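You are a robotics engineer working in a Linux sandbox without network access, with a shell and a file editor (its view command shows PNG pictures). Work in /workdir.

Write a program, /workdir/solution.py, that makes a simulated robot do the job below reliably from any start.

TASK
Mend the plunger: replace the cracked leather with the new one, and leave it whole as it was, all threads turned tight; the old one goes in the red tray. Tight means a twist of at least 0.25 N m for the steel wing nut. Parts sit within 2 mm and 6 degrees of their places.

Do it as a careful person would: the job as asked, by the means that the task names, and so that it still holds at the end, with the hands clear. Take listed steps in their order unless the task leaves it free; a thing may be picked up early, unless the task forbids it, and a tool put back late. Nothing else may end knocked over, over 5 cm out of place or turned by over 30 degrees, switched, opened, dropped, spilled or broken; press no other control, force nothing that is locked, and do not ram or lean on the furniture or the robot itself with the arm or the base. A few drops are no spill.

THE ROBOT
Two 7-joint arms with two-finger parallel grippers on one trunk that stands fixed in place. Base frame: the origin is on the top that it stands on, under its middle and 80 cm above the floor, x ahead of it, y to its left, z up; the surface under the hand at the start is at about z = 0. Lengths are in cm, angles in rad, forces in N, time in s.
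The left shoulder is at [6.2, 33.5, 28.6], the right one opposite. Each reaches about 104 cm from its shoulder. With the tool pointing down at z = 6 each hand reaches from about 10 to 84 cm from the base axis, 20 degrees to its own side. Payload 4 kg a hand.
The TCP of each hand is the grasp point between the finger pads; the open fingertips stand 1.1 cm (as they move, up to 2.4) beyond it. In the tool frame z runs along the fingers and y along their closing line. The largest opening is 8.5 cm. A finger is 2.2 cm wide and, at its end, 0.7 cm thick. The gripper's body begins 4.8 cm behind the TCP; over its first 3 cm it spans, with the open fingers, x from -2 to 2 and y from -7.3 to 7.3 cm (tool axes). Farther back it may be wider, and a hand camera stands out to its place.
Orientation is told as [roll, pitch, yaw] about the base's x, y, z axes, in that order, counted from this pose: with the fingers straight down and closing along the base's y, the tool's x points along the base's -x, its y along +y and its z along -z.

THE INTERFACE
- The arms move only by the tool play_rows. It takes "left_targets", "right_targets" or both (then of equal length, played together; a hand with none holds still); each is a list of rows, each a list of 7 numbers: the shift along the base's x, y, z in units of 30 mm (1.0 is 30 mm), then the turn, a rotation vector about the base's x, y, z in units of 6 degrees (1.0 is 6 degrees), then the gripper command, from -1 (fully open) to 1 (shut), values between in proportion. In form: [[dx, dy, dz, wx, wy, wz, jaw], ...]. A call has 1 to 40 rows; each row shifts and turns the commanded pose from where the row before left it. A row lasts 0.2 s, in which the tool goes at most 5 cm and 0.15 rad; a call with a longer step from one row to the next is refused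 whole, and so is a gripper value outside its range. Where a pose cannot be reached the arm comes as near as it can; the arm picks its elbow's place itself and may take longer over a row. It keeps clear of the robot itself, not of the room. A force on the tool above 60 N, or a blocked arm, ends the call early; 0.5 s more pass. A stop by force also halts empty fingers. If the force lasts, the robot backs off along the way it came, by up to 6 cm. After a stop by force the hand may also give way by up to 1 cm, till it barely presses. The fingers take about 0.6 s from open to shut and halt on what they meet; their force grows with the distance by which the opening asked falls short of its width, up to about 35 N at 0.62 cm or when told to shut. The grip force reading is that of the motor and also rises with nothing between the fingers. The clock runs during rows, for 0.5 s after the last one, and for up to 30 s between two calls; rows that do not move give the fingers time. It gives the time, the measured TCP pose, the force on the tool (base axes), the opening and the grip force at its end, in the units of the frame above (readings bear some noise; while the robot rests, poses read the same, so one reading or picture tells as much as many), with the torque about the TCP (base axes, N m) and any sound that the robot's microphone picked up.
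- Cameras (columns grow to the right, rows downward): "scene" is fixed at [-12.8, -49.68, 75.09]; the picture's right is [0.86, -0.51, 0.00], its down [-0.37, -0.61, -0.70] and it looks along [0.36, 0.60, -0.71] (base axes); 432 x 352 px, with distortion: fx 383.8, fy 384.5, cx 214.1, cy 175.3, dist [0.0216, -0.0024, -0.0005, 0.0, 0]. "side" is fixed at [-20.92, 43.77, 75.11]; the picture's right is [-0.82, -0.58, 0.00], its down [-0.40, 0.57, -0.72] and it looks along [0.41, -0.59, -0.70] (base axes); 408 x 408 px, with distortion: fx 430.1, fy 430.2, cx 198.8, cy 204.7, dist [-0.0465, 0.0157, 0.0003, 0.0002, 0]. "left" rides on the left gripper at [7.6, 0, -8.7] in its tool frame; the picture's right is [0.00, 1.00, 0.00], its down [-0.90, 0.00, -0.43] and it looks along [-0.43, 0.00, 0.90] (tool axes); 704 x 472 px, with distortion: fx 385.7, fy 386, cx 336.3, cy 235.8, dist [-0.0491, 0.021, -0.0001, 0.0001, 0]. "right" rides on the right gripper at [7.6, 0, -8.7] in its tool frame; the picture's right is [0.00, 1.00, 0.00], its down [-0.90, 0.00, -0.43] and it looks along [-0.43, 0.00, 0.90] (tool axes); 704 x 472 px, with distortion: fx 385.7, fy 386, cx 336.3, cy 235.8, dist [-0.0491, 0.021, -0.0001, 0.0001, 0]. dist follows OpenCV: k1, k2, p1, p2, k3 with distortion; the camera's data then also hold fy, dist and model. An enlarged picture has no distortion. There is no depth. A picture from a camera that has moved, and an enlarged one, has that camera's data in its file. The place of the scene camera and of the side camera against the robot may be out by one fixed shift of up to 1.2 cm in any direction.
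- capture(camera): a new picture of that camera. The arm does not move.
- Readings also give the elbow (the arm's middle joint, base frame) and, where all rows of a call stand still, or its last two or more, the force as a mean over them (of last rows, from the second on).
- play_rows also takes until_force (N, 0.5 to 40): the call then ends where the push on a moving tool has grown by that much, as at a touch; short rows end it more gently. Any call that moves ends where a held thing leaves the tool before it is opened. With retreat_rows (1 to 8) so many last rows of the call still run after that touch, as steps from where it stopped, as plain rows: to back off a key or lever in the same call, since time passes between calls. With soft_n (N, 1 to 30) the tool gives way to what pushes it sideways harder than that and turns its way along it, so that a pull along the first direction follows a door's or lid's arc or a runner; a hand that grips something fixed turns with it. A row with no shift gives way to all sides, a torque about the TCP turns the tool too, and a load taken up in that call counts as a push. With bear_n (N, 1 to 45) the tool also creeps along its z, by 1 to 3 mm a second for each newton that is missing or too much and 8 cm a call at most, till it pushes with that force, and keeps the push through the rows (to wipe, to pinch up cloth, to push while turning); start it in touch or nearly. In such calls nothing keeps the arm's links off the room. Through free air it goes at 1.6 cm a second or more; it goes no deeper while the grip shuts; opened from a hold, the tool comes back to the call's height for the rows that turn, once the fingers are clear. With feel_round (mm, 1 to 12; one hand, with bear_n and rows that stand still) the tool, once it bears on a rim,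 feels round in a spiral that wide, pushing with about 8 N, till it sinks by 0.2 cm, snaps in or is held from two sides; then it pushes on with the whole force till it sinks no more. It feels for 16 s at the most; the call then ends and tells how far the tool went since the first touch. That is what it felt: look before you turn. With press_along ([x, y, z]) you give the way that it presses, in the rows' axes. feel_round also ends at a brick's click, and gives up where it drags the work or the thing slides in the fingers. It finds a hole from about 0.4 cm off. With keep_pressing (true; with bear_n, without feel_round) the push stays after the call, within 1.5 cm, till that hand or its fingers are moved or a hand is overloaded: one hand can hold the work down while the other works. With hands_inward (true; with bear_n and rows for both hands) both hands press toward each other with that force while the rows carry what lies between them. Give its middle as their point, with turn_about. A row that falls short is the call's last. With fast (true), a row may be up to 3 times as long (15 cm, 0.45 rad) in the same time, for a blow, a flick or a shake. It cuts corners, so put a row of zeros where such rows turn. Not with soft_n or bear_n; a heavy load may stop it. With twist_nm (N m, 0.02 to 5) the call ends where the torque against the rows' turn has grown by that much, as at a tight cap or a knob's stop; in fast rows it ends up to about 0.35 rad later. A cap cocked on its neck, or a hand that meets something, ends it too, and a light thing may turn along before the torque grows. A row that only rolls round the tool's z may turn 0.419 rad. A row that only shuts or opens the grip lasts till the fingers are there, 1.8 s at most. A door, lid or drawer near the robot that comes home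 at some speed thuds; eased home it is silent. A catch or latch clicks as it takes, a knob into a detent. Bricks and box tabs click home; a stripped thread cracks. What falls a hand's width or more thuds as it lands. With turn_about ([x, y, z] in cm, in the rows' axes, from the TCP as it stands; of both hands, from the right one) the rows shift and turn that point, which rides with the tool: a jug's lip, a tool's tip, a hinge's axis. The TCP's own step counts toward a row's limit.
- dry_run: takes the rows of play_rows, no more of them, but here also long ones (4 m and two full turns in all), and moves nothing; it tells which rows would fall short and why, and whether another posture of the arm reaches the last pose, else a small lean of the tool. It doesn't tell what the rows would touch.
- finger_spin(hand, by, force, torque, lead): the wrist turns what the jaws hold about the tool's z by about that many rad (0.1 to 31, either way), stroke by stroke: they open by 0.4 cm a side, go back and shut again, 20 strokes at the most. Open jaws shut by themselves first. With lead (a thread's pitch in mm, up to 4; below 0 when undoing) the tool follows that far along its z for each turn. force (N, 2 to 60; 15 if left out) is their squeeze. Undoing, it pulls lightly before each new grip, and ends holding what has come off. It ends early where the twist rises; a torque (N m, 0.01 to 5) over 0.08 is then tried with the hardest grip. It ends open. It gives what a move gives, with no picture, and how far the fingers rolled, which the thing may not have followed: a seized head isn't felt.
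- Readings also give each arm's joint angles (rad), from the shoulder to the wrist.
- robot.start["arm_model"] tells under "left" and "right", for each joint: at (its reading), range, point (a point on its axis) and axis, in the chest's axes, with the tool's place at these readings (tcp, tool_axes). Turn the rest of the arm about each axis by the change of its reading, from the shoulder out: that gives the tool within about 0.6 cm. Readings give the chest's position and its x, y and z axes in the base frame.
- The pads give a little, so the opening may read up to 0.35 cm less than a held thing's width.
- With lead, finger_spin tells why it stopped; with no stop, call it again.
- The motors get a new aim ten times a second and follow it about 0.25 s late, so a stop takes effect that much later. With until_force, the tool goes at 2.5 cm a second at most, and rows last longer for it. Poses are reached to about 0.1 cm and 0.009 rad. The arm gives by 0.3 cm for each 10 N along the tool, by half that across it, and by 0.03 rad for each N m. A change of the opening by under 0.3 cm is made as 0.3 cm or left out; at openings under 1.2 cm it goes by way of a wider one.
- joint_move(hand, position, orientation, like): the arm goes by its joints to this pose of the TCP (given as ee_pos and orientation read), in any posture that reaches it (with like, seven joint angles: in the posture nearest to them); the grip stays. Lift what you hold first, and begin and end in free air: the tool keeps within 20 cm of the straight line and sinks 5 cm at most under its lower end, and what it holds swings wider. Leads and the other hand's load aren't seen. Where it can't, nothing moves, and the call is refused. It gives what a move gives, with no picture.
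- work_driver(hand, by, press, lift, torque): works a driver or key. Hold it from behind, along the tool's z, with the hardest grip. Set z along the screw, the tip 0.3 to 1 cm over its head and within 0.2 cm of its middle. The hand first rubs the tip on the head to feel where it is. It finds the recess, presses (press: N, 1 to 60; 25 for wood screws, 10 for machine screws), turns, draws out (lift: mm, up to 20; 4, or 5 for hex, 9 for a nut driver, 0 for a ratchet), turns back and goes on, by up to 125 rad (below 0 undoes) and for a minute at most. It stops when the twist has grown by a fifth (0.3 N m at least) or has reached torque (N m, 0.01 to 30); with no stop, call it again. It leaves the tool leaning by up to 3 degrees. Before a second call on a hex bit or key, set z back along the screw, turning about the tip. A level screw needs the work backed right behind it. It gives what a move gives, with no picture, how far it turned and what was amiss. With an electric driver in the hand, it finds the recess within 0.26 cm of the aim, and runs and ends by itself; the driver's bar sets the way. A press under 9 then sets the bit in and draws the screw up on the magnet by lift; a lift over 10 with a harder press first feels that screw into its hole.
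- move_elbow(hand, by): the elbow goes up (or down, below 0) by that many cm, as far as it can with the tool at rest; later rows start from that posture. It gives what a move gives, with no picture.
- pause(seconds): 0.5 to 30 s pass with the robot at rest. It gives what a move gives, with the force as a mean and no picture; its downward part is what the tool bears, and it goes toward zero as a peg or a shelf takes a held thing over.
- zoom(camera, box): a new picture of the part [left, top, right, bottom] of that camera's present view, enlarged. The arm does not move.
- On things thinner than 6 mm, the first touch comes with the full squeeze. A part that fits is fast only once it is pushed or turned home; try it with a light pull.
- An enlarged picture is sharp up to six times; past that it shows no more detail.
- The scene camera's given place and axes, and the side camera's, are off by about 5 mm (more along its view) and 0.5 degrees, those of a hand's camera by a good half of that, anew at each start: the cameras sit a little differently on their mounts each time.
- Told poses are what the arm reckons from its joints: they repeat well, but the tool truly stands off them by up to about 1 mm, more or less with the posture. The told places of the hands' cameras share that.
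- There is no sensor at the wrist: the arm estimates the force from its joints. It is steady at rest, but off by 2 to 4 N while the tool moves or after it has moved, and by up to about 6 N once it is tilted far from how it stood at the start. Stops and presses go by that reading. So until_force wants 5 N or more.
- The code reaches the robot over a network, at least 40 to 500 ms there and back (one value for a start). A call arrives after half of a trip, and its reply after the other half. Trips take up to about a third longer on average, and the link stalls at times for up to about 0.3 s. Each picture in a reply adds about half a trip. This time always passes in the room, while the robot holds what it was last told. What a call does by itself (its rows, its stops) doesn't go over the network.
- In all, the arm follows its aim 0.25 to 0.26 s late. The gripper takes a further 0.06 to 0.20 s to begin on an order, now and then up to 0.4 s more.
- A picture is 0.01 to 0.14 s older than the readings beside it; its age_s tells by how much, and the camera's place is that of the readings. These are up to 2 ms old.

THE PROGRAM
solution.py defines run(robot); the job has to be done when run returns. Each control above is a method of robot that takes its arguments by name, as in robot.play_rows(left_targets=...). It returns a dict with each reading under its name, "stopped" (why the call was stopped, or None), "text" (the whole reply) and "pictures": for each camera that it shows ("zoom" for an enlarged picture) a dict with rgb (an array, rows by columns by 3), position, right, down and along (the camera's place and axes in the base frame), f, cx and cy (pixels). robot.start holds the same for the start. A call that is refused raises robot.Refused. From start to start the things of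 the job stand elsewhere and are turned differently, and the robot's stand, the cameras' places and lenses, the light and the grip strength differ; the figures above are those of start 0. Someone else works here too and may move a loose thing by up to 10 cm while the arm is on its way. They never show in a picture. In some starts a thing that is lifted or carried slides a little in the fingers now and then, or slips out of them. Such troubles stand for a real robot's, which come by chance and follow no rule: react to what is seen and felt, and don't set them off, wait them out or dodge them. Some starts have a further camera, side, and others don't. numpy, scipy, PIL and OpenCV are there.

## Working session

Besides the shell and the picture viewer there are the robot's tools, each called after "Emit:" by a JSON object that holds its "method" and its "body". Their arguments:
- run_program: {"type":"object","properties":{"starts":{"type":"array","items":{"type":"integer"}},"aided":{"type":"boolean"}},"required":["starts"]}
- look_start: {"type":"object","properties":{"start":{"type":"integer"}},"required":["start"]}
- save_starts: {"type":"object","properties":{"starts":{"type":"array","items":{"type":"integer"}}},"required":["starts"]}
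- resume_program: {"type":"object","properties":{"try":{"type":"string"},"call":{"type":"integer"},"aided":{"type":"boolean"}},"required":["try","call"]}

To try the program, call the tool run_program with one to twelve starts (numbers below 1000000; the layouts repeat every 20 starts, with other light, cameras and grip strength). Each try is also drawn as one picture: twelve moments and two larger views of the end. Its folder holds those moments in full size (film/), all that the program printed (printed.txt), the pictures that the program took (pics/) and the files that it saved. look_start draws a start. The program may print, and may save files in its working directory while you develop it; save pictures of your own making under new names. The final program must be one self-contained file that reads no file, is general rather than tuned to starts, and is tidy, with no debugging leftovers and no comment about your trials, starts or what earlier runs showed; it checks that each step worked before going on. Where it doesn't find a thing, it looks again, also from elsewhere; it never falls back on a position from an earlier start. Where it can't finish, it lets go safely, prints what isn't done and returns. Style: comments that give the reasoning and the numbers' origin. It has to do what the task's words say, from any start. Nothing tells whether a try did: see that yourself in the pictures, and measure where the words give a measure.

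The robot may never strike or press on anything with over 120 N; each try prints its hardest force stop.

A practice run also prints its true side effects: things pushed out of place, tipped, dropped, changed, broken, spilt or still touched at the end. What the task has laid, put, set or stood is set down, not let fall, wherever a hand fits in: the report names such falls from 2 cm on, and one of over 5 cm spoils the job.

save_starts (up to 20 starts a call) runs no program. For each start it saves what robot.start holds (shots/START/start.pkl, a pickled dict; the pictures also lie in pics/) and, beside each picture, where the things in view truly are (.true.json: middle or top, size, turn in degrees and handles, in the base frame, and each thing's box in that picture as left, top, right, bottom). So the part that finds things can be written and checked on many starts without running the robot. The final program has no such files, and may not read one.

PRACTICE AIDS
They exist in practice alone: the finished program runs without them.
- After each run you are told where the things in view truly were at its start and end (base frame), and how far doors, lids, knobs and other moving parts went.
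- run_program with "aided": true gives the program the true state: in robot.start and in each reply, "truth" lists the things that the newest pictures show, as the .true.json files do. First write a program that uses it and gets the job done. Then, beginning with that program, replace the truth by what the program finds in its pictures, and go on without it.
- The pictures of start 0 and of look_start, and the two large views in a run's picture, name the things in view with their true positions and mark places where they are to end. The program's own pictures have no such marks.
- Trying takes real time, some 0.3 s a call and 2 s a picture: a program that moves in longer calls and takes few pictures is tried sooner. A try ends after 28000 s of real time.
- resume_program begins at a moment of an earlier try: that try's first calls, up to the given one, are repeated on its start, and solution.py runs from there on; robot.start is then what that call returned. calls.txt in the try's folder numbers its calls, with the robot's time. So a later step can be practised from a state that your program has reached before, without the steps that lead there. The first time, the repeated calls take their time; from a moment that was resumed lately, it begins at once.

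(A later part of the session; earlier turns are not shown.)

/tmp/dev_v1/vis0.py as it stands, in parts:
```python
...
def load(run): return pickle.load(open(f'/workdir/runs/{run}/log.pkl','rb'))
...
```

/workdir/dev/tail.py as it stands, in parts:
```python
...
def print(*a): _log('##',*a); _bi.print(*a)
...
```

```bash
cd /workdir && grep -n "dropped\|recovered\|FAILED" runs/015_start1/steps.txt; awk '/=== dropped/{f=1} f' runs/015_start1/steps.txt | cut -c1-215 | sed 's/ F\[[^]]*\] Tz[-0-9.]*//; s/ g[0-9.]* / /' | head -150
```

```text
51:=== dropped wing nut at [23.33  0.85 12.4 ]
197:## === FAILED nut test
320:## === FAILED nut test
416:## === FAILED nut test
466:## === FAILED nut test
516:## === FAILED spreader test
566:## === FAILED spreader test
616:## === FAILED spreader test
666:## === FAILED new test
716:## === FAILED new test
=== dropped wing nut at [23.33  0.85 12.4 ]
 73 t181.2 recover n2 p[23.41, 0.72, 17.05] o[  0.   2. -37.] w6.12   
75    inspect_rod wing nut None best 0.10 TRUE [21.7, -1.8, 0.9] yaw -23.0 tilt 126
76    fallen? wing nut [21.75 -1.25  1.  ] mid[21.67 -1.74  0.87] tilt 126.9 yaw 157 score 0.66 best 0.68 TRUE [21.7, -1.8, 0.9] yaw -23.0 tilt 126
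   chose of 4 yaw -113 lean [-14.   6.] [4.6]
 79 t193.6 take n17 p[21.6, -1.71, 10.46] o[  -0.  -15. -113.] w6.12   
80    inspect wing nut mid[21.64 -1.78  0.86] tilt 126.9 yaw 157 score 0.71 best 0.71 TRUE [21.7, -1.8, 0.9] yaw -23.0 tilt 126
 81 t195.4 take n2 p[21.56, -1.82, 6.98] o[  -0.  -15. -113.] w6.12   
 82 t198.0 take n9 p[21.66, -1.8, 2.48] o[  -0.  -15. -113.] w6.12 {'until_force': 8}  
83    inspect wing nut mid[21.66 -1.73  0.87] tilt 127.4 yaw 157 score 0.77 best 0.78 TRUE [21.7, -1.8, 0.9] yaw -23.0 tilt 126
 84 t200.5 take n1 p[21.67, -1.8, 2.5] o[  -0.  -15. -113.] w4.6   
 85 t202.1 lift<take n4 p[21.62, -1.81, 6.52] o[  -0.  -15. -113.] w4.6   
86    in hand wing nut mid[21.62 -1.85  4.86] tilt 125.6 yaw 157 score 0.82 tool [0.4  0.02 1.62] skew 140.7 TRUE [21.6, -1.8, 4.9] yaw -23.0 tilt 125
   chose of 76 yaw -240 lean [18. 11.] [np.int64(-240), np.int64(120)]
 89 t209.3 hover_over<park n24 p[21.58, -8.94, 13.56] o[  0. -21. 120.] w4.6   
 91 t211.6 set_down<park n3 p[21.52, -8.95, 7.02] o[  0. -21. 120.] w4.6   
92    in hand wing nut mid[21.4  -8.77  5.34] tilt 120.3 yaw 30 score 0.80 tool [0.39 0.   1.65] skew 140.8 TRUE [21.5, -8.8, 5.4] yaw -150.0 tilt 120
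 93 t213.5 set_down<park n1 p[21.55, -8.93, 7.04] o[  0. -21. 120.] w4.6   
 94 t217.1 set_down<park n13 p[21.54, -8.97, 2.51] o[  0. -21. 120.] w4.6 {'until_force': 6} stopped in row 13 (right hand): the force on the tool changed by as mu 
 95 t219.7 release<set_down n7 p[21.59, -8.99, 11.03] o[  0. -21. 120.] w6.24   
97    inspect_rod wing nut None best 0.10 TRUE [21.4, -8.8, 0.9] yaw -150.0 tilt 126
98    fallen? wing nut [21.75 -9.25  1.17] mid[21.44 -8.78  0.85] tilt 126.7 yaw 31 score 0.69 best 0.69 TRUE [21.4, -8.8, 0.9] yaw -150.0 tilt 126
   chose of 10 yaw -59 lean [0. 0.] [4.6]
101 t236.1 take n29 p[21.22, -8.51, 10.23] o[ -0.   0. -60.] w6.24   
102    inspect wing nut mid[21.46 -8.83  0.88] tilt 124.3 yaw 29 score 0.71 best 0.75 TRUE [21.4, -8.8, 0.9] yaw -150.0 tilt 126
103 t237.8 take n2 p[21.25, -8.59, 6.75] o[ -0.   0. -60.] w6.24   
104 t240.4 take n9 p[21.23, -8.56, 2.23] o[ -0.   0. -60.] w6.24 {'until_force': 8}  
105    inspect wing nut mid[21.44 -8.8   0.94] tilt 127.0 yaw 29 score 0.73 best 0.73 TRUE [21.4, -8.8, 0.9] yaw -150.0 tilt 126
106 t242.8 take n1 p[21.26, -8.54, 2.28] o[ -0.   0. -60.] w4.6   
107 t244.4 lift<take n4 p[21.25, -8.58, 6.31] o[ -0.   0. -60.] w4.6   
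108    in hand wing nut mid[21.43 -8.84  4.96] tilt 126.9 yaw 29 score 0.84 tool [-0.32  0.03  1.35] skew 127.0 TRUE [21.4, -8.8, 4.9] yaw -150.0 tilt 126
   chose of 28 yaw -45 lean [12. 12.] [np.int64(-45), np.int64(110)]
111 t248.4 hover_over<park n8 p[22.01, 1.38, 13.3] o[ -0.  17. -45.] w4.6   
113 t250.6 set_down<park n3 p[22.0, 1.4, 6.81] o[ -0.  17. -45.] w4.6   
114    in hand wing nut mid[21.96  1.51  5.45] tilt 110.1 yaw 44 score 0.83 tool [-0.3   0.06  1.33] skew 127.2 TRUE [21.9, 1.5, 5.4] yaw -135.0 tilt 109
115 t252.5 set_down<park n1 p[22.01, 1.4, 6.84] o[ -0.  17. -45.] w4.6   
116 t255.9 set_down<park n12 p[22.02, 1.34, 2.44] o[ -0.  17. -45.] w4.6 {'until_force': 6} stopped in row 12 (right hand): the force on the tool changed by as mu 
117 t258.5 release<set_down n7 p[22.01, 1.36, 11.03] o[ -0.  17. -45.] w6.24   
119    inspect_rod wing nut None best 0.09 TRUE [22.5, 1.4, 0.9] yaw -135.0 tilt 90
120    fallen? wing nut [22.5  1.5  1. ] mid[22.5   1.39  1.  ] tilt 89.6 yaw 45 score 0.71 best 0.72 TRUE [22.5, 1.4, 0.9] yaw -135.0 tilt 90
   chose of 18 yaw -43 lean [-20.  -9.] [4.6]
123 t269.7 take n9 p[22.8, 2.93, 10.7] o[ -9. -20. -42.] w6.24   
124    inspect wing nut mid[22.49  1.37  1.  ] tilt 89.7 yaw 45 score 0.76 best 0.76 TRUE [22.5, 1.4, 0.9] yaw -135.0 tilt 90
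125 t271.4 take n2 p[22.46, 2.62, 7.28] o[ -9. -20. -42.] w6.24   
126 t274.0 take n9 p[21.94, 2.18, 2.92] o[ -9. -20. -42.] w6.24 {'until_force': 8}  
127    inspect wing nut mid[22.46  1.44  1.01] tilt 89.4 yaw 45 score 0.77 best 0.77 TRUE [22.5, 1.4, 0.9] yaw -135.0 tilt 90
128 t276.3 take n1 p[21.87, 2.31, 3.23] o[ -9. -19. -41.] w3.12   
129 t278.1 hold<take n1 p[21.86, 2.31, 3.25] o[ -9. -19. -41.] w6.24   
## Trouble: the jaws did not close on the wing nut as they should
130 t280.9 recover n10 p[21.95, 2.11, 17.04] o[ -9. -20. -42.] w6.24   
132    inspect_rod wing nut None best 0.13 TRUE [23.2, 1.2, 0.9] yaw 168.0 tilt 90
133    fallen? wing nut [23.    1.25  1.  ] mid[23.16  1.22  1.  ] tilt 89.8 yaw -11 score 0.79 best 0.79 TRUE [23.2, 1.2, 0.9] yaw 168.0 tilt 90
   chose of 9 yaw -101 lean [-8. 10.] [4.6]
136 t293.2 take n15 p[24.58, 1.55, 10.58] o[  -9.  -10. -100.] w6.24   
137    inspect wing nut mid[23.19  1.2   1.  ] tilt 89.8 yaw -11 score 0.74 best 0.74 TRUE [23.2, 1.2, 0.9] yaw 168.0 tilt 90
138 t295.0 take n2 p[24.16, 1.69, 7.2] o[  -9.  -10. -100.] w6.24   
139 t297.8 take n10 p[23.5, 1.79, 2.76] o[  -9.  -10. -100.] w6.24 {'until_force': 8}  
140    inspect wing nut mid[23.21  1.22  1.  ] tilt 89.6 yaw -11 score 0.79 best 0.79 TRUE [23.2, 1.2, 0.9] yaw 168.0 tilt 90
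141 t299.9 take n1 p[23.48, 2.11, 3.37] o[  -9.  -10. -100.] w3.17   
142 t301.8 hold<take n1 p[23.47, 2.12, 3.39] o[  -9.  -10. -100.] w6.17   
## Trouble: the jaws did not close on the wing nut as they should
143 t304.5 recover n10 p[23.5, 1.79, 17.04] o[  -9.  -10. -100.] w6.17   
145    fallen? wing nut [23.75  1.25  1.  ] mid[23.66  1.28  1.  ] tilt 89.7 yaw -17 score 0.77 best 0.78 TRUE [23.7, 1.3, 0.9] yaw 163.0 tilt 90
   chose of 5 yaw -107 lean [3. 9.] [4.6]
148 t317.3 take n9 p[25.13, 1.23, 10.45] o[  -9.   -0. -107.] w6.17   
149    inspect wing nut mid[23.67  1.25  1.  ] tilt 89.9 yaw -16 score 0.75 best 0.76 TRUE [23.7, 1.3, 0.9] yaw 163.0 tilt 90
150 t319.1 take n2 p[24.61, 1.4, 7.1] o[  -9.   -0. -107.] w6.17   
151 t321.9 take n10 p[24.0, 1.62, 2.64] o[  -9.   -0. -107.] w6.17 {'until_force': 8}  
152    inspect wing nut mid[23.68  1.28  1.  ] tilt 89.8 yaw -17 score 0.78 best 0.78 TRUE [23.7, 1.3, 0.9] yaw 163.0 tilt 90
153 t324.4 take n1 p[23.88, 1.87, 3.44] o[  -9.    0. -107.] w3.12   
154 t326.7 hold<take n1 p[23.88, 1.86, 3.52] o[  -9.    0. -107.] w6.24   
## Trouble: the jaws did not close on the wing nut as they should
155 t329.5 recover n10 p[23.95, 1.58, 16.99] o[  -9.   -0. -107.] w6.24   
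157    fallen? wing nut [24.    1.25  1.  ] mid[23.96  1.37  1.  ] tilt 89.9 yaw -25 score 0.76 best 0.79 TRUE [23.9, 1.4, 0.9] yaw 155.0 tilt 90
   chose of 57 yaw -225 lean [0. 0.] []
160 t345.8 drag<take n29 p[23.91, 1.34, 11.11] o[  0.   0. 135.] w0.0   
161 t347.1 drag<take n2 p[23.87, 1.37, 6.11] o[  0.   0. 135.] w0.0   
162 t349.7 drag<take n11 p[23.89, 1.35, 4.26] o[  0.   0. 135.] w0.0 {'until_force': 6} stopped in row 9 (right hand): the force on the tool changed by as muc 
163 t352.1 drag<take n8 p[23.26, -1.56, 4.27] o[ -0.   0. 135.] w0.0 {'until_force': 15}  
164 t354.0 drag<take n5 p[23.22, -1.55, 17.02] o[ -0.   0. 135.] w0.0   
166    inspect_rod wing nut None best 0.14 TRUE [23.9, 1.3, 0.9] yaw 156.0 tilt 90
167    fallen? wing nut [24.    1.25  1.  ] mid[23.9   1.3   1.02] tilt 89.1 yaw -24 score 0.64 best 0.67 TRUE [23.9, 1.3, 0.9] yaw 156.0 tilt 90
   chose of 5 yaw -114 lean [4. 9.] [4.6]
170 t370.7 take n29 p[25.53, 0.97, 10.45] o[ -10.   -0. -114.] w6.24   
171    inspect wing nut mid[23.95  1.33  1.  ] tilt 89.8 yaw -23 score 0.73 best 0.76 TRUE [23.9, 1.3, 0.9] yaw 156.0 tilt 90
172 t372.7 take n2 p[25.0, 1.31, 7.09] o[ -10.   -0. -114.] w6.24   
173 t375.5 take n10 p[24.29, 1.58, 2.69] o[ -10.   -0. -114.] w6.24 {'until_force': 8}  
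174    inspect wing nut mid[23.93  1.34  1.  ] tilt 89.8 yaw -24 score 0.77 best 0.77 TRUE [23.9, 1.3, 0.9] yaw 156.0 tilt 90
175 t378.3 take n1 p[24.37, 1.91, 3.39] o[  -9.    0. -114.] w3.08   
176 t380.4 hold<take n1 p[24.37, 1.92, 3.39] o[  -9.    0. -114.] w6.19   
## Trouble: the jaws did not close on the wing nut as they should
177 t383.1 recover n10 p[24.34, 1.62, 17.01] o[ -10.   -0. -114.] w6.19   
179    fallen? wing nut [24.25  1.5   1.  ] mid[24.35  1.44  1.  ] tilt 90.0 yaw 83 score 0.68 best 0.71 TRUE [24.3, 1.4, 0.9] yaw 83.0 tilt 90
   chose of 3 yaw -7 lean [9. 4.] [4.6]
182 t396.3 take n21 p[24.64, 0.02, 10.54] o[ 8.  5. -6.] w6.19   
183    inspect wing nut mid[24.32  1.45  1.01] tilt 89.6 yaw 83 score 0.59 best 0.61 TRUE [24.3, 1.4, 0.9] yaw 83.0 tilt 90
184 t398.1 take n2 p[24.74, 0.58, 7.13] o[ 8.  5. -6.] w6.19   
185 t400.9 take n10 p[24.85, 1.18, 2.69] o[ 8.  5. -6.] w6.19 {'until_force': 8}  
186    inspect wing nut mid[24.34  1.42  0.98] tilt 90.8 yaw 83 score 0.61 best 0.61 TRUE [24.3, 1.4, 0.9] yaw 83.0 tilt 90
187 t403.4 take n1 p[24.95, 1.44, 3.37] o[ 8.  5. -6.] w3.17   
188 t405.6 hold<take n1 p[24.93, 1.41, 3.42] o[ 8.  5. -6.] w6.17   
## Trouble: the jaws did not close on the wing nut as they should
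189 t408.4 recover n10 p[24.81, 1.16, 17.05] o[ 8.  5. -6.] w6.17   
191    fallen? wing nut [24.25  1.25  1.  ] mid[24.31  1.19  0.99] tilt 90.2 yaw 77 score 0.61 best 0.62 TRUE [24.4, 1.2, 0.9] yaw 77.0 tilt 90
   chose of 6 yaw -13 lean [10.  3.] [4.6]
194 t418.4 take n7 p[24.46, -0.34, 10.58] o[  8.   5. -12.] w6.17   
195    inspect wing nut mid[24.35  1.18  1.  ] tilt 90.0 yaw 77 score 0.60 best 0.62 TRUE [24.4, 1.2, 0.9] yaw 77.0 tilt 90
196 t420.2 take n2 p[24.66, 0.21, 7.2] o[  8.   5. -12.] w6.17   
197 t423.1 take n10 p[24.82, 0.79, 2.72] o[  8.   5. -12.] w6.17 {'until_force': 8}  
198    inspect wing nut mid[24.37  1.19  0.98] tilt 90.8 yaw 77 score 0.62 best 0.62 TRUE [24.4, 1.2, 0.9] yaw 77.0 tilt 90
199 t425.6 take n1 p[24.92, 1.14, 3.31] o[  8.   5. -12.] w3.19   
200 t427.8 hold<take n1 p[24.89, 1.12, 3.36] o[  8.   5. -12.] w6.19   
## Trouble: the jaws did not close on the wing nut as they should
201 t430.6 recover n10 p[24.82, 0.81, 17.03] o[  9.   5. -12.] w6.19   
203    inspect_rod wing nut None best 0.12 TRUE [24.2, 1.0, 0.9] yaw 74.0 tilt 90
204    fallen? wing nut [24.25  1.    1.  ] mid[24.11  0.96  0.99] tilt 90.3 yaw 74 score 0.60 best 0.61 TRUE [24.2, 1.0, 0.9] yaw 74.0 tilt 90
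   chose of 55 yaw -225 lean [0. 0.] []
207 t448.5 drag<take n40 p[24.14, 0.97, 14.02] o[  0.   0. 135.] w0.0   
208 t449.5 drag<take n1 p[24.05, 0.94, 11.18] o[  0.   0. 135.] w0.0   
209 t450.7 drag<take n2 p[24.08, 0.97, 6.17] o[  0.   0. 135.] w0.0   
210 t453.4 drag<take n11 p[24.08, 0.96, 4.27] o[  0.   0. 135.] w0.0 {'until_force': 6} stopped in row 9 (right hand): the force on the tool changed by as muc 
211 t455.8 drag<take n8 p[23.39, -2.0, 4.25] o[  0.   0. 135.] w0.0 {'until_force': 15}  
212 t457.6 drag<take n5 p[23.31, -2.01, 17.02] o[  0.   0. 135.] w0.0   
214    fallen? wing nut [24.25  1.    1.  ] mid[24.16  0.88  0.99] tilt 90.2 yaw 75 score 0.73 best 0.73 TRUE [24.2, 0.9, 0.9] yaw 74.0 tilt 90
   chose of 6 yaw -196 lean [ 8. -8.] [4.6]
217 t469.8 take n11 p[24.04, -0.8, 10.56] o[-10.   5. 164.] w6.19   
218    inspect wing nut mid[24.16  0.88  1.  ] tilt 90.1 yaw 75 score 0.69 best 0.71 TRUE [24.2, 0.9, 0.9] yaw 74.0 tilt 90
219 t471.5 take n2 p[24.14, -0.16, 7.15] o[-10.   5. 164.] w6.19   
220 t474.3 take n10 p[24.42, 0.5, 2.79] o[-10.   5. 164.] w6.19 {'until_force': 8}  
221    inspect wing nut mid[24.19  0.86  1.  ] tilt 89.7 yaw 75 score 0.72 best 0.73 TRUE [24.2, 0.9, 0.9] yaw 74.0 tilt 90
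222 t476.8 take n1 p[24.38, 0.81, 3.45] o[-10.   5. 164.] w3.17   
223 t479.2 hold<take n1 p[24.34, 0.81, 3.49] o[-10.   5. 164.] w6.19   
## Trouble: the jaws did not close on the wing nut as they should
224 t482.1 recover n10 p[24.4, 0.54, 17.04] o[-10.   5. 164.] w6.19   
226    inspect_rod wing nut None best 0.15 TRUE [24.1, 0.7, 0.9] yaw 71.0 tilt 90
227    fallen? wing nut [24.25  0.75  1.  ] mid[24.14  0.69  1.  ] tilt 89.9 yaw 71 score 0.70 best 0.70 TRUE [24.1, 0.7, 0.9] yaw 71.0 tilt 90
   chose of 7 yaw -18 lean [9. 2.] [4.6]
230 t499.6 take n37 p[24.15, -0.79, 10.49] o[  8.   5. -18.] w6.19   
231    inspect wing nut mid[24.13  0.69  0.98] tilt 90.9 yaw 71 score 0.60 best 0.62 TRUE [24.1, 0.7, 0.9] yaw 71.0 tilt 90
232 t501.4 take n2 p[24.3, -0.27, 7.17] o[  8.   5. -18.] w6.19   
233 t503.9 take n9 p[24.53, 0.26, 2.71] o[  8.   5. -18.] w6.19 {'until_force': 8}  
234    inspect wing nut mid[24.11  0.7   0.98] tilt 90.9 yaw 71 score 0.60 best 0.60 TRUE [24.1, 0.7, 0.9] yaw 71.0 tilt 90
235 t506.4 take n1 p[24.69, 0.56, 3.32] o[  8.   5. -18.] w3.17   
236 t508.6 hold<take n1 p[24.67, 0.53, 3.36] o[  8.   5. -18.] w6.19   
## Trouble: the jaws did not close on the wing nut as they should
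237 t511.4 recover n10 p[24.55, 0.3, 17.08] o[  8.   5. -18.] w6.19   
## === FAILED nut test
238 t512.5 recover<let_go n1 p[24.54, 0.31, 16.99] o[  8.   5. -18.] w6.19   
240    inspect_rod wing nut None best 0.16 TRUE [23.9, 0.4, 0.9] yaw 69.0 tilt 90
241    fallen? wing nut [24.   0.5  1. ] mid[23.92  0.43  0.99] tilt 90.2 yaw 69 score 0.59 best 0.62 TRUE [23.9, 0.4, 0.9] yaw 69.0 tilt 90
```

```bash
cd /workdir && sed -n 321,425p runs/015_start1/steps.txt | grep -v "inspect_rod\|recover" | cut -c1-235 | sed 's/ Tz[-0-9.]*//; s/ g[0-9.]* / /' | tail -62; python - <<'E'
import pickle
c=pickle.load(open('/workdir/runs/015_start1/calls.pkl','rb'))
for k in c[0][2]['arm_model']['right'].items(): print(k)
E
```

```text
406    inspect wing nut mid[27.84  1.89  1.  ] tilt 89.7 yaw 29 score 0.74 best 0.74 TRUE [27.9, 1.8, 0.9] yaw -151.0 tilt 90
407 t865.1 take n1 p[27.13, 3.04, 2.91] o[ 11. -45. -69.] F[2.8, -1.3, 4.6] w1.24  stopped in row 1 (right hand): the held thing left the tool; the comma 
## Trouble: stopped in row 1 (right hand): the held thing left the tool; the commanded pose is now the measured one
   chose of 16 yaw -64 lean [-22. -22.] [4.6]
411 t871.6 take n9 p[26.06, 2.09, 10.68] o[ 11. -30. -66.] F[2.2, -0.4, 0.6] w6.28   ['heard: thud']
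412    inspect wing nut None best 0.04 TRUE [36.7, 7.7, 1.2] yaw 165.0 tilt 0
## Trouble: the wing nut is no longer where it was
415    fallen? wing nut [35.    1.25  1.  ] None best 0.22 TRUE [36.7, 7.7, 1.2] yaw 165.0 tilt 0
416    fallen? wing nut [16.   -3.75  1.  ] None best 0.38 TRUE [36.7, 7.7, 1.2] yaw 165.0 tilt 0
417    fallen? wing nut [ 35.75 -33.25   1.  ] None best 0.28 TRUE [36.7, 7.7, 1.2] yaw 165.0 tilt 0
418    fallen? wing nut [16.25 -2.25  1.  ] None best 0.37 TRUE [36.7, 7.7, 1.2] yaw 165.0 tilt 0
419    fallen? wing nut [16.25 -4.25  1.  ] None best 0.39 TRUE [36.7, 7.7, 1.2] yaw 165.0 tilt 0
420    fallen? wing nut [28.   -5.25  1.  ] None best 0.30 TRUE [36.7, 7.7, 1.2] yaw 165.0 tilt 0
422 t912.5 overlooks<find n27 p[22.05, -5.0, 31.97] o[  0.   0. 180.] F[-0.1, -2.2, -1.3] w0.0   
425    fallen? wing nut [-8.  33.5  1. ] None best 0.36 TRUE [36.7, 7.7, 1.2] yaw 165.0 tilt 0
426    fallen? wing nut [-8.   40.5   1.17] None best 0.32 TRUE [36.7, 7.7, 1.2] yaw 165.0 tilt 0
427    fallen? wing nut [-3.75 38.25  1.  ] None best 0.33 TRUE [36.7, 7.7, 1.2] yaw 165.0 tilt 0
428    fallen? wing nut [27.5  -4.25  1.17] None best 0.25 TRUE [36.7, 7.7, 1.2] yaw 165.0 tilt 0
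429    fallen? wing nut [15.75 -1.25  1.  ] None best 0.43 TRUE [36.7, 7.7, 1.2] yaw 165.0 tilt 0
430    fallen? wing nut [  7.25 -37.5    1.  ] None best 0.32 TRUE [36.7, 7.7, 1.2] yaw 165.0 tilt 0
431    fallen? wing nut [14.01 -2.    9.  ] None best 0.38 TRUE [36.7, 7.7, 1.2] yaw 165.0 tilt 0
433 t957.0 overlooks<find n7 p[14.01, -12.09, 31.92] o[   0.    0. -180.] F[0.5, -0.4, 0.9] w0.0   
436    fallen? wing nut [2.25 5.75 1.  ] None best 0.29 TRUE [36.7, 7.7, 1.2] yaw 165.0 tilt 0
437    fallen? wing nut [15.    2.25  1.  ] mid[14.39  2.38  2.29] tilt 111.9 yaw -125 score 0.57 best 0.57 TRUE [36.7, 7.7, 1.2] yaw 165.0 tilt 0
   chose of 21 yaw -97 lean [-30.  -0.] [2.0]
440 t976.4 take n25 p[13.9, 3.72, 12.03] o[  5. -30. -98.] F[1.3, 0.4, 1.8] w5.59   
441    inspect wing nut None best 0.18 TRUE [36.7, 7.7, 1.2] yaw 165.0 tilt 0
## Trouble: the wing nut is no longer where it was
445    fallen? wing nut [ -0.25 -16.75   1.  ] None best 0.38 TRUE [36.7, 7.7, 1.2] yaw 165.0 tilt 0
446    fallen? wing nut [  3.25 -29.25   1.  ] mid[  2.4  -27.37   1.16] tilt 97.9 yaw 74 score 0.54 best 0.54 TRUE [36.7, 7.7, 1.2] yaw 165.0 tilt 0
447 dry right hand would fall short: row 16, 17, 18, 19, 20 (row 16: the arm would meet the robot's body; short by 2.3 cm and 0.035 rad; no clear posture reaches the last pose from here; it does with the tool
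448 dry right hand would fall short: row 16, 17, 18, 19, 20 (row 16: the arm would meet the robot's body; short by 2.3 cm and 0.035 rad; no clear posture reaches the last pose from here; it does with the tool
449 dry right hand would fall short: row 17, 18, 19, 20 (row 17: the arm would meet the robot's body; short by 5.8 cm and 0.0 rad; no clear posture reaches the last pose from here; it does with the tool turne
450 dry right hand would fall short: row 17, 18, 19, 20 (row 17: the arm would meet the robot's body; short by 5.8 cm and 0.0 rad; no clear posture reaches the last pose from here; it does with the tool turne
   chose of 9 yaw -30 lean [-20. -35.] []
453 t1003.1 drag<take n34 p[3.3, -23.81, 31.04] o[  1. -36. -30.] F[1.6, -1.9, 0.5] w0.0   
## Trouble: the arm fell short of its pose
   chose of 9 yaw -15 lean [-10. -39.] []
457 t1008.2 drag<take n9 p[3.2, -24.09, 30.93] o[  0. -36. -15.] F[-0.1, -1.9, -0.5] w0.0   
## Trouble: the arm fell short of its pose
   chose of 9 yaw -15 lean [-10. -39.] []
461 t1013.2 drag<take n7 p[3.14, -24.13, 31.02] o[  0. -36. -15.] F[-0.7, -1.1, -0.3] w0.0   
## Trouble: the arm fell short of its pose
   chose of 9 yaw -15 lean [-10. -39.] []
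465 t1018.0 drag<take n7 p[3.22, -24.1, 31.04] o[  0. -36. -15.] F[-0.8, -2.0, -1.0] w0.0   
## Trouble: the arm fell short of its pose
   chose of 9 yaw -15 lean [-10. -39.] []
469 t1022.7 drag<take n7 p[3.21, -24.15, 30.99] o[  0. -36. -15.] F[0.0, -1.0, -0.7] w0.0   
## Trouble: the arm fell short of its pose
   chose of 9 yaw -15 lean [-10. -39.] []
473 t1027.4 drag<take n7 p[3.23, -24.09, 31.0] o[  0. -36. -15.] F[0.8, -1.9, -1.0] w0.0   
## Trouble: the arm fell short of its pose
   chose of 9 yaw -15 lean [-10. -39.] []
477 t1032.2 drag<take n7 p[3.21, -24.14, 31.02] o[  0. -36. -15.] F[-0.6, -2.1, -0.5] w0.0   
## Trouble: the arm fell short of its pose
## === FAILED nut test
   chose of 9 yaw -15 lean [-10. -39.] []
482 t1038.1 drag<take n7 p[3.2, -24.1, 30.99] o[  0. -36. -15.] F[-0.1, -1.7, 0.9] w0.0   
## Trouble: the arm fell short of its pose
   chose of 9 yaw -15 lean [-10. -39.] []
486 t1042.8 drag<take n7 p[3.17, -24.15, 31.0] o[  0. -36. -15.] F[1.0, 0.4, -0.5] w0.0   
## Trouble: the arm fell short of its pose
('at', [1.88914, -0.57718, 1.09851, 1.79647, 0.50772, 1.62403, 2.30523])
('range', [[-3.05433, 3.05433], [-2.19911, 2.19911], [-3.05433, 3.05433], [0.03491, 2.53073], [-3.05433, 3.05433], [-2.04204, 2.04204], [-3.05433, 3.05433]])
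('point', [[6.0, -33.0, -12.83], [6.51, -32.83, 0.0], [10.71, -43.53, 17.63], [13.88, -54.07, 35.57], [27.41, -38.28, 37.02], [34.5, -30.42, 37.59], [34.49, -30.39, 20.85]])
('axis', [[0.0, 0.0, 1.0], [-0.9497, -0.3131, 0.0], [-0.1708, 0.5182, -0.838], [-0.6656, 0.5664, 0.4859], [-0.6698, -0.7406, -0.0543], [-0.7417, 0.6708, 0.0005], [-0.0004, -0.0012, 1.0]])
('slides', [False, False, False, False, False, False, False])
('tcp', [34.5, -30.37, 6.64])
('tool_axes', [[-1.0, 0.0007, -0.0004], [0.0007, 1.0, 0.0012], [0.0004, 0.0012, -1.0]])
```

```bash
cd /workdir && python - <<'E'
import pickle,numpy as np
c=pickle.load(open('/workdir/runs/015_start1/calls.pkl','rb'))
for i in (447,451,452): print(i,c[i][0],c[i][2]['text'][:700])
for i in (440,443,453,454,457):
    n,k,r=c[i]; print(i,n,np.array(k['right_targets']).sum(0)[:3]*3,r['right_ee_pos'],r['right_joint angles'],r['right_elbow']); print([l for l in r['text'].split('\n') if not l.startswith(('left','right_','chest','t:'))])
E
grep -n "^44[0-9]\|^45[0-9]" runs/015_start1/steps.txt | grep " t" | cut -c1-150
```

```text
447 dry_run right hand would fall short: row 16, 17, 18, 19, 20 (row 16: the arm would meet the robot's body; short by 2.3 cm and 0.035 rad; no clear posture reaches the last pose from here; it does with the tool turned by [-0.192, 0.052, -0.175] rad about the base axes)
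451 dry_run every row is in reach
452 dry_run every row is in reach
440 play_rows [ -0.15  15.73 -19.95] [13.9, 3.72, 12.03] [0.993, 0.925, -0.806, 1.496, 0.541, 1.539, -0.469] [24.81, -5.49, 54.29]
["right joints allow a turn about the tool's z of: [3.491, -4.014]"]
377:440 t976.4 take n25 p[13.9, 3.72, 12.03] o[  5. -30. -98.] F[1.3, 0.4, 1.8] Tz-0.36 w5.59 g0.1   
378:441    inspect wing nut None best 0.18 TRUE [36.7, 7.7, 1.2] yaw 165.0 tilt 0
380:442 t978.6 recover n4 p[13.86, 3.72, 17.04] o[  5. -30. -98.] F[1.5, -1.5, 1.8] Tz-0.3 w5.59 g0.0   
381:444    inspect_rod wing nut None best 0.15 TRUE [36.7, 7.7, 1.2] yaw 165.0 tilt 0
382:445    fallen? wing nut [ -0.25 -16.75   1.  ] None best 0.38 TRUE [36.7, 7.7, 1.2] yaw 165.0 tilt 0
383:446    fallen? wing nut [  3.25 -29.25   1.  ] mid[  2.4  -27.37   1.16] tilt 97.9 yaw 74 score 0.54 best 0.54 TRUE [36.7, 7.7, 1.2] yaw 165.0 til
384:447 dry right hand would fall short: row 16, 17, 18, 19, 20 (row 16: the arm would meet the robot's body; short by 2.3 cm and 0.035 rad; no clear 
385:448 dry right hand would fall short: row 16, 17, 18, 19, 20 (row 16: the arm would meet the robot's body; short by 2.3 cm and 0.035 rad; no clear 
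386:449 dry right hand would fall short: row 17, 18, 19, 20 (row 17: the arm would meet the robot's body; short by 5.8 cm and 0.0 rad; no clear postur
387:450 dry right hand would fall short: row 17, 18, 19, 20 (row 17: the arm would meet the robot's body; short by 5.8 cm and 0.0 rad; no clear postur
389:453 t1003.1 drag<take n34 p[3.3, -23.81, 31.04] o[  1. -36. -30.] F[1.6, -1.9, 0.5] Tz-0.03 w0.0 g24.7   
391:454 t1004.9 recover n5 p[3.31, -23.72, 37.23] o[  0. -36. -30.] F[0.7, -0.4, 0.9] Tz-0.2 w0.0 g24.6   
393:457 t1008.2 drag<take n9 p[3.2, -24.09, 30.93] o[  0. -36. -15.] F[-0.1, -1.9, -0.5] Tz0.18 w0.0 g24.7   
395:458 t1010.1 recover n5 p[3.2, -24.09, 37.24] o[  0. -36. -15.] F[0.4, -0.5, -1.6] Tz-0.15 w0.0 g25.2   Traceback (most recent call last):
  File "<stdin>", line 5, in <module>
KeyError: 'right_targets'
```

```bash
cd /workdir && wc -l dev/*.py && cat dev/p1_geometry.py dev/p2_things.py
```

```text
   197 dev/aided.py
   208 dev/aided2.py
    68 dev/base.py
    10 dev/build.py
    22 dev/dims.py
    38 dev/dims2.py
     5 dev/ed.py
    81 dev/lib0.py
    13 dev/mont.py
    37 dev/off.py
   114 dev/p1_geometry.py
   172 dev/p2_things.py
   206 dev/p3_vision.py
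   154 dev/p4_arm.py
   750 dev/p5_job.py
    39 dev/t1.py
    31 dev/t2.py
    13 dev/t3.py
    27 dev/t4.py
     7 dev/t5.py
    13 dev/t6.py
     9 dev/t7.py
    24 dev/t8.py
    65 dev/tail.py
    10 dev/tri.py
    80 dev/vis0.py
    30 dev/x.py
    29 dev/x_drop.py
  2452 total
"""Mend the plunger: wing nut off, spreader off, cracked leather into the red tray,
new leather on, spreader on, wing nut on and tight.

The right hand does the work and its camera does all the looking.  Every part is round, so
each is found by laying a model of its circles over the edges in a picture.  Lengths are in
cm, in the base frame; yaw, pitch and tilt are in degrees.  The parts' sizes were measured
in close pictures; where the things stand is found anew by looking.
"""
from collections import namedtuple
from itertools import islice

import cv2
import numpy as np
from scipy.spatial.transform import Rotation

UP = np.array([0., 0., 1.])
FINGERS_DOWN = np.diag([-1., 1., -1.])      # the tool's axes at orientation [0, 0, 0]


class Trouble(Exception):
    """A step did not go as planned; it may be tried again after a new look."""


class GiveUp(Exception):
    """The job cannot be finished."""


# ---------------------------------------------------------------- geometry

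def turn(rotvec):
    return Rotation.from_rotvec(rotvec).as_matrix()


def spin(degrees):
    return turn(UP * np.radians(degrees))


def swing(a, b):
    """The shortest rotation vector that takes unit vector a to b."""
    normal = np.cross(a, b)
    sine = np.linalg.norm(normal)
    return normal * np.arctan2(sine, a @ b) / sine if sine > 1e-9 else np.zeros(3)


def angle_between(a, b):
    return np.degrees(np.arccos(np.clip(a @ b, -1, 1)))


def bearing(vector):
    return np.degrees(np.arctan2(vector[1], vector[0]))


def apart(a, b):
    """Distance as seen from above."""
    return np.linalg.norm((np.asarray(a) - b)[..., :2], axis=-1)


def grid(xs, ys, zs):
    return np.stack(np.meshgrid(xs, ys, zs, indexing="ij"), -1).reshape(-1, 3)


def around(reach, step):
    """Offsets from -reach to reach, with 0 among them."""
    count = int(round(reach / step))
    return np.arange(-count, count + 1) * step


def fingertip(opening):
    """How far the fingertips stand beyond the TCP.  They ride on 5.7 cm links, which gives
    the stated 1.1 cm when open and 2.4 cm when shut."""
    return np.sqrt(5.715 ** 2 - (opening / 2 - 0.56) ** 2) - 3.28


class Pose:
    """A tool pose: turned by yaw about the vertical, then leant by a level rotation vector.
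    Yaw is not wrapped, so it also tells which way round the wrist has to go."""

    def __init__(self, p, yaw, lean=(0, 0, 0)):
        self.p, self.yaw, self.lean = np.array(p, float), float(yaw), np.array(lean, float)
        self.R = turn(self.lean) @ spin(yaw) @ FINGERS_DOWN

    @staticmethod
    def from_axes(p, R, near_yaw):
        lean = swing(-UP, R[:, 2])
        yaw = bearing((turn(-lean) @ R @ FINGERS_DOWN)[:, 0])
        return Pose(p, near_yaw + (yaw - near_yaw + 180) % 360 - 180, lean)

    @staticmethod
    def leaning(p, yaw, roll, pitch):
        """With the jaws' closing line rolled off the level, and pitched about that line."""
        R = Rotation.from_euler("ZXY", [yaw, roll, pitch], degrees=True).as_matrix() @ FINGERS_DOWN
        return Pose.from_axes(p, R, yaw)

    def at(self, p):
        return Pose(p, self.yaw, self.lean)

    def up(self, rise):
        return self.at(self.p + UP * rise)

    def level(self, z):
        return self.up(z - self.p[2])

    def toward(self, other, share):
        return Pose(self.p + share * (other.p - self.p), self.yaw + share * (other.yaw - self.yaw),
                    self.lean + share * (other.lean - self.lean))

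    def steps_to(self, other, step=3.0, roll=22.0):
        """Poses a row apart.  A row may turn 0.15 rad (8 degrees are used), or 0.419 rad
        where it only rolls round the tool's z."""
        way = np.linalg.norm(other.p - self.p)
        swept = abs(other.yaw - self.yaw) + np.degrees(np.linalg.norm(other.lean - self.lean))
        rolls = way < 0.2 and max(np.linalg.norm(self.lean), np.linalg.norm(other.lean)) < 0.002
        count = int(np.ceil(max(way / step, swept / (roll if rolls else min(roll, 8)), 0.5) - 1e-6))
        return [self.toward(other, (i + 1) / count) for i in range(count)]


# ---------------------------------------------------------------- the things

class Shape:
    """A thing's sharp edges (points with tangents) and the solids that may hide them.
    Its origin is the middle of its underside and z is its axis.

    circles: (radius, z); lines: lists of corners; rings: (inner radius, outer radius,
    bottom, top); wing: the convex outline (radius, z) of two wings along x."""

    WING_FACE = 0.185                       # half a wing's thickness

    def __init__(self, circles=(), lines=(), rings=(), wing=None):
        self.rings, self.wing = rings, None if wing is None else np.array(wing)
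        self.round = wing is None and not lines
        lines, points, tangents = list(lines), [], []
        if wing is not None:
            lines += [[(side * r, face * self.WING_FACE, z) for r, z in wing]
                      for side in (1, -1) for face in (1, -1)]
        for radius, z in circles:
            a = np.linspace(0, 2 * np.pi, int(24 + 14 * radius), endpoint=False)
            points.append(np.c_[radius * np.cos(a), radius * np.sin(a), np.full_like(a, z)])
            tangents.append(np.c_[-np.sin(a), np.cos(a), np.zeros_like(a)])
        for corners in map(np.array, lines):
            for a, b in zip(corners, corners[1:]):
                length = np.linalg.norm(b - a)
                count = int(np.ceil(length / 0.3))
                points.append(a + np.outer((np.arange(count) + 0.5) / count, b - a))
                tangents.append(np.tile((b - a) / length, (count, 1)))
        self.points, self.tangents = np.vstack(points), np.vstack(tangents)
        self.middle = UP * (self.points[:, 2].min() + self.points[:, 2].max()) / 2
        self.size = np.linalg.norm(self.points - self.middle, axis=1).max()
        block = self.middle + grid(*[around(self.size, self.size / 11)] * 3)
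        self.body = block[self.inside(block)]       # points all through it, at which its colour is read

    def inside(self, q):
        """Solids count 0.3 mm smaller than they are, so that they don't hide their own edges."""
        radius, z = np.hypot(q[..., 0], q[..., 1]), q[..., 2]
        hit = np.zeros(z.shape, bool)
        for inner, outer, bottom, top in self.rings:
            hit |= ((radius > inner + 0.03) | (inner == 0)) & (radius < outer - 0.03) \
                & (z > bottom + 0.03) & (z < top - 0.03)
        if self.wing is not None:
            in_wing = np.abs(q[..., 1]) < self.WING_FACE - 0.03
            for (r0, z0), (r1, z1) in zip(self.wing, np.roll(self.wing, -1, axis=0)):
                in_wing &= (z1 - z0) * (np.abs(q[..., 0]) - r0) - (r1 - r0) * (z - z0) > 0.03
            hit |= in_wing
        return hit


class Placed:
    """A shape at a place, with the share of its edges that a picture bore out."""

    def __init__(self, shape, p, R=np.eye(3), score=0.0):
        self.shape, self.p, self.R, self.score = shape, np.array(p, float), R, score
        self.axis = R[:, 2]
        self.tilt = angle_between(self.axis, UP)
        self.middle = self.p + R @ shape.middle
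        self.points = self.p + shape.points @ R.T
        self.tangents = shape.tangents @ R.T
        self.bottom = self.points[:, 2].min()

    @staticmethod
    def about(shape, middle, R=np.eye(3), score=0.0):
        return Placed(shape, middle - R @ shape.middle, R, score)

    def pillars(self):
        """Standing cylinders (x, y, radius, top) that cover it."""
        if self.tilt < 5 and self.shape.round:
            return [(*self.p[:2], outer, self.p[2] + top) for _, outer, _, top in self.shape.rings]
        return [(x, y, 0.2, z) for x, y, z in self.points[::3]]

    def hides(self, eye, points):
        """Which of the points it hides from the eye; each line of sight is walked in 1 mm steps."""
        way = (eye - points) / np.linalg.norm(eye - points, axis=-1, keepdims=True)
        nearest = ((self.middle - points) * way).sum(-1)
        close = np.linalg.norm(points + nearest[..., None] * way - self.middle, axis=-1) < self.shape.size
        walk = nearest[close][:, None] + around(self.shape.size, 0.1)
        q = (points[close][:, None] + walk[..., None] * way[close][:, None] - self.p) @ self.R
        hidden = np.zeros(close.shape, bool)
        hidden[close] = (self.shape.inside(q) & (walk > 0.03)).any(1)
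        return hidden


LEATHER = Shape(circles=[(0.575, 0.4), (2.675, 1.7), (2.855, 1.7), (2.48, 0.6), (2.84, 0.6),
                         (0.575, 0.0), (2.55, 0.0)],
                rings=[(0.575, 2.6, 0.0, 0.4), (2.48, 2.84, 0.3, 0.6), (2.66, 2.85, 0.6, 1.7)])
SPREADER = Shape(circles=[(0.55, 3.0), (1.3, 3.0), (1.3, 1.03), (2.39, 0.8), (2.39, 0.35),
                          (0.55, 0.0), (2.1, 0.0)],
                 rings=[(0.55, 1.3, 0.0, 3.0), (0.55, 2.39, 0.3, 0.8), (0.55, 2.1, 0.0, 0.8)])
NUT = Shape(circles=[(0.53, 1.29), (0.955, 1.29), (0.53, 0.0), (1.0, 0.0)],
            rings=[(0.53, 1.0, 0.0, 1.2), (0.53, 0.955, 1.1, 1.29)],
            wing=[(0.82, 1.29), (1.52, 2.35), (2.05, 2.28), (2.29, 1.63), (1.89, 0.71), (1.01, 0.35)])

ROD_TOP = 11.2
LEATHER_SEAT, SPREADER_SEAT, NUT_SEAT = 6.2, 6.6, 9.6     # undersides, when assembled
NUT_START = 10.5                                          # where the loose nut rests on its thread
PITCH = 0.15                                              # of the right-hand thread
ROD_END = Shape(circles=[(0.4, 0.0), (0.5, -0.1)], rings=[(0, 0.5, -0.2, -0.1), (0, 0.4, -0.2, 0.0)])
ROD = Shape(circles=[(0.4, ROD_TOP), (2.5, LEATHER_SEAT)],
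            rings=[(0, 0.5, 6.0, ROD_TOP), (0, 2.5, 5.5, LEATHER_SEAT)])
# The assembled plunger from above: leather's rim, spreader's disc and hub, nut's top face.
PLUNGER = Shape(circles=[(2.855, 7.9), (2.675, 7.9), (2.39, 7.4), (1.3, 7.63), (1.3, 9.6),
                         (0.955, 10.89), (0.53, 10.89), (0.4, ROD_TOP)],
                rings=[(2.66, 2.85, 6.2, 7.9), (0, 2.39, 6.2, 7.4), (0, 1.3, 7.0, 9.6),
                       (0, 0.955, 9.0, 10.89), (0, 0.42, 9.0, ROD_TOP)])
# All that the plunger may cover in a picture, with some margin.
PLUNGER_BULK = Shape(circles=[(3.3, 0.0), (3.3, 12.3)], rings=[(0, 3.3, 0.0, 12.3)])
# The tray's rim is 11 x 10 cm with corners rounded by 1 cm.
TRAY_FLOOR, TRAY_RIM = 0.4, 1.8
TRAY = Shape(lines=[[(-4.5, s * 4.95, 1.65), (4.5, s * 4.95, 1.65)] for s in (1, -1)]
             + [[(s * 5.45, -4.0, 1.65), (s * 5.45, 4.0, 1.65)] for s in (1, -1)])

# A way to hold a part: the lines (in its own axes) along which the jaws may close, its width
# there, the height on its axis at which the pads meet it, how far the fingertips reach past that,
# the height that they must stay above, and the openings to come in with and to ask for.
Grip = namedtuple("Grip", "lines width height depth shoulder opening squeeze")


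def across(bearings):
    return [sign * spin(a)[:, 0] for a in bearings for sign in (1, -1)]


# The pads' friction on the nut carries only about 0.3 N m.  Held across its hub, the wings
# come up against the fingers' edges, which carry well over 1 N m.  Opened to 5.6 cm, the
# fingers clear the 4.6 cm wings all round.
NUT_HUB = Grip(across([90, 75, 105]), 2.0, 0.8, 0.5, None, 5.6, 0.0)
NUT_WING_TIPS = Grip(across([0]), 4.6, 1.6, 0.8, None, 6.2, 0.0)
NUT_FACES = Grip([UP, -UP], 1.7, 0.85, 0.6, None, 3.6, 0.0)
SPREADER_HUB = Grip(across(range(0, 180, 15)), 2.6, 2.3, 0.8, 1.05, 4.5, 0.0)
SPREADER_DISC = Grip(across(range(0, 180, 15)), 4.8, 0.55, 0.6, None, 6.4, 0.0)
# Asked for 4.8 cm, the jaws hold a leather with about 18 N and press it only slightly oval.
LEATHER_WALL = Grip(across(range(0, 180, 15)), 5.7, 1.15, 0.7, None, 7.0, 4.8)


# Hues (see View.hue) counted from the wood's, and the least share of a part that shows them.
# Steel mirrors the wood in places; the new leather has much the wood's own hue.
Colour = namedtuple("Colour", "low high share")
STEEL = Colour((-0.42, 0.28), (-0.1, 0.7), 0.2)
GREY = Colour((-0.42, 0.25), (-0.05, 0.7), 0.5)
BRASS = Colour((-0.15, -1.5), (0.35, -0.18), 0.4)
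TAN = Colour((-0.08, -0.25), (0.3, 0.2), 0.5)


class Part:
    """A loose part, and what is known of it.  rests: the turns, as (tilt about x, roll about its
    axis), in which it tends to lie after a fall."""

    def __init__(self, name, shape, colour, seat, grips, rests):
        self.name, self.shape, self.colour, self.seat, self.grips = name, shape, colour, seat, grips
        self.rests = [turn(np.radians([tilt, 0, 0])) @ spin(roll) for tilt, roll in rests]
        self.place = None           # where it was last seen; None while held or lost
        self.fell = False           # it came to that place by a fall, not by being set down
        self.misses = 0             # tries in a row to take it that came to nothing

    def turns(self, rest, reach=180, step=7.5):
        """The turns about the vertical that make it look different in that rest."""
        if abs(rest[2, 2]) > 0.99:
            reach = 0 if self.shape.round else min(reach, 90)
        return [spin(yaw) @ rest for yaw in around(reach, step)]

    def all_turns(self):
        """Turns about 15 degrees apart: 200 axes along a golden spiral, and rolls about each."""
        index = np.arange(200) + 0.5
        axes = [spin(137.5 * i) @ [np.sqrt(1 - z * z), 0, z] for i, z in zip(index, 1 - index / 100)]
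        rolls = [0] if self.shape.round else range(0, 180, 15)
        return [turn(swing(UP, axis)) @ spin(roll) for axis in axes for roll in rolls]

    def matches(self, hue):
        """Which of the hues, counted from the wood's, are this part's."""
        return ((hue > self.colour.low) & (hue < self.colour.high)).all(-1)
```

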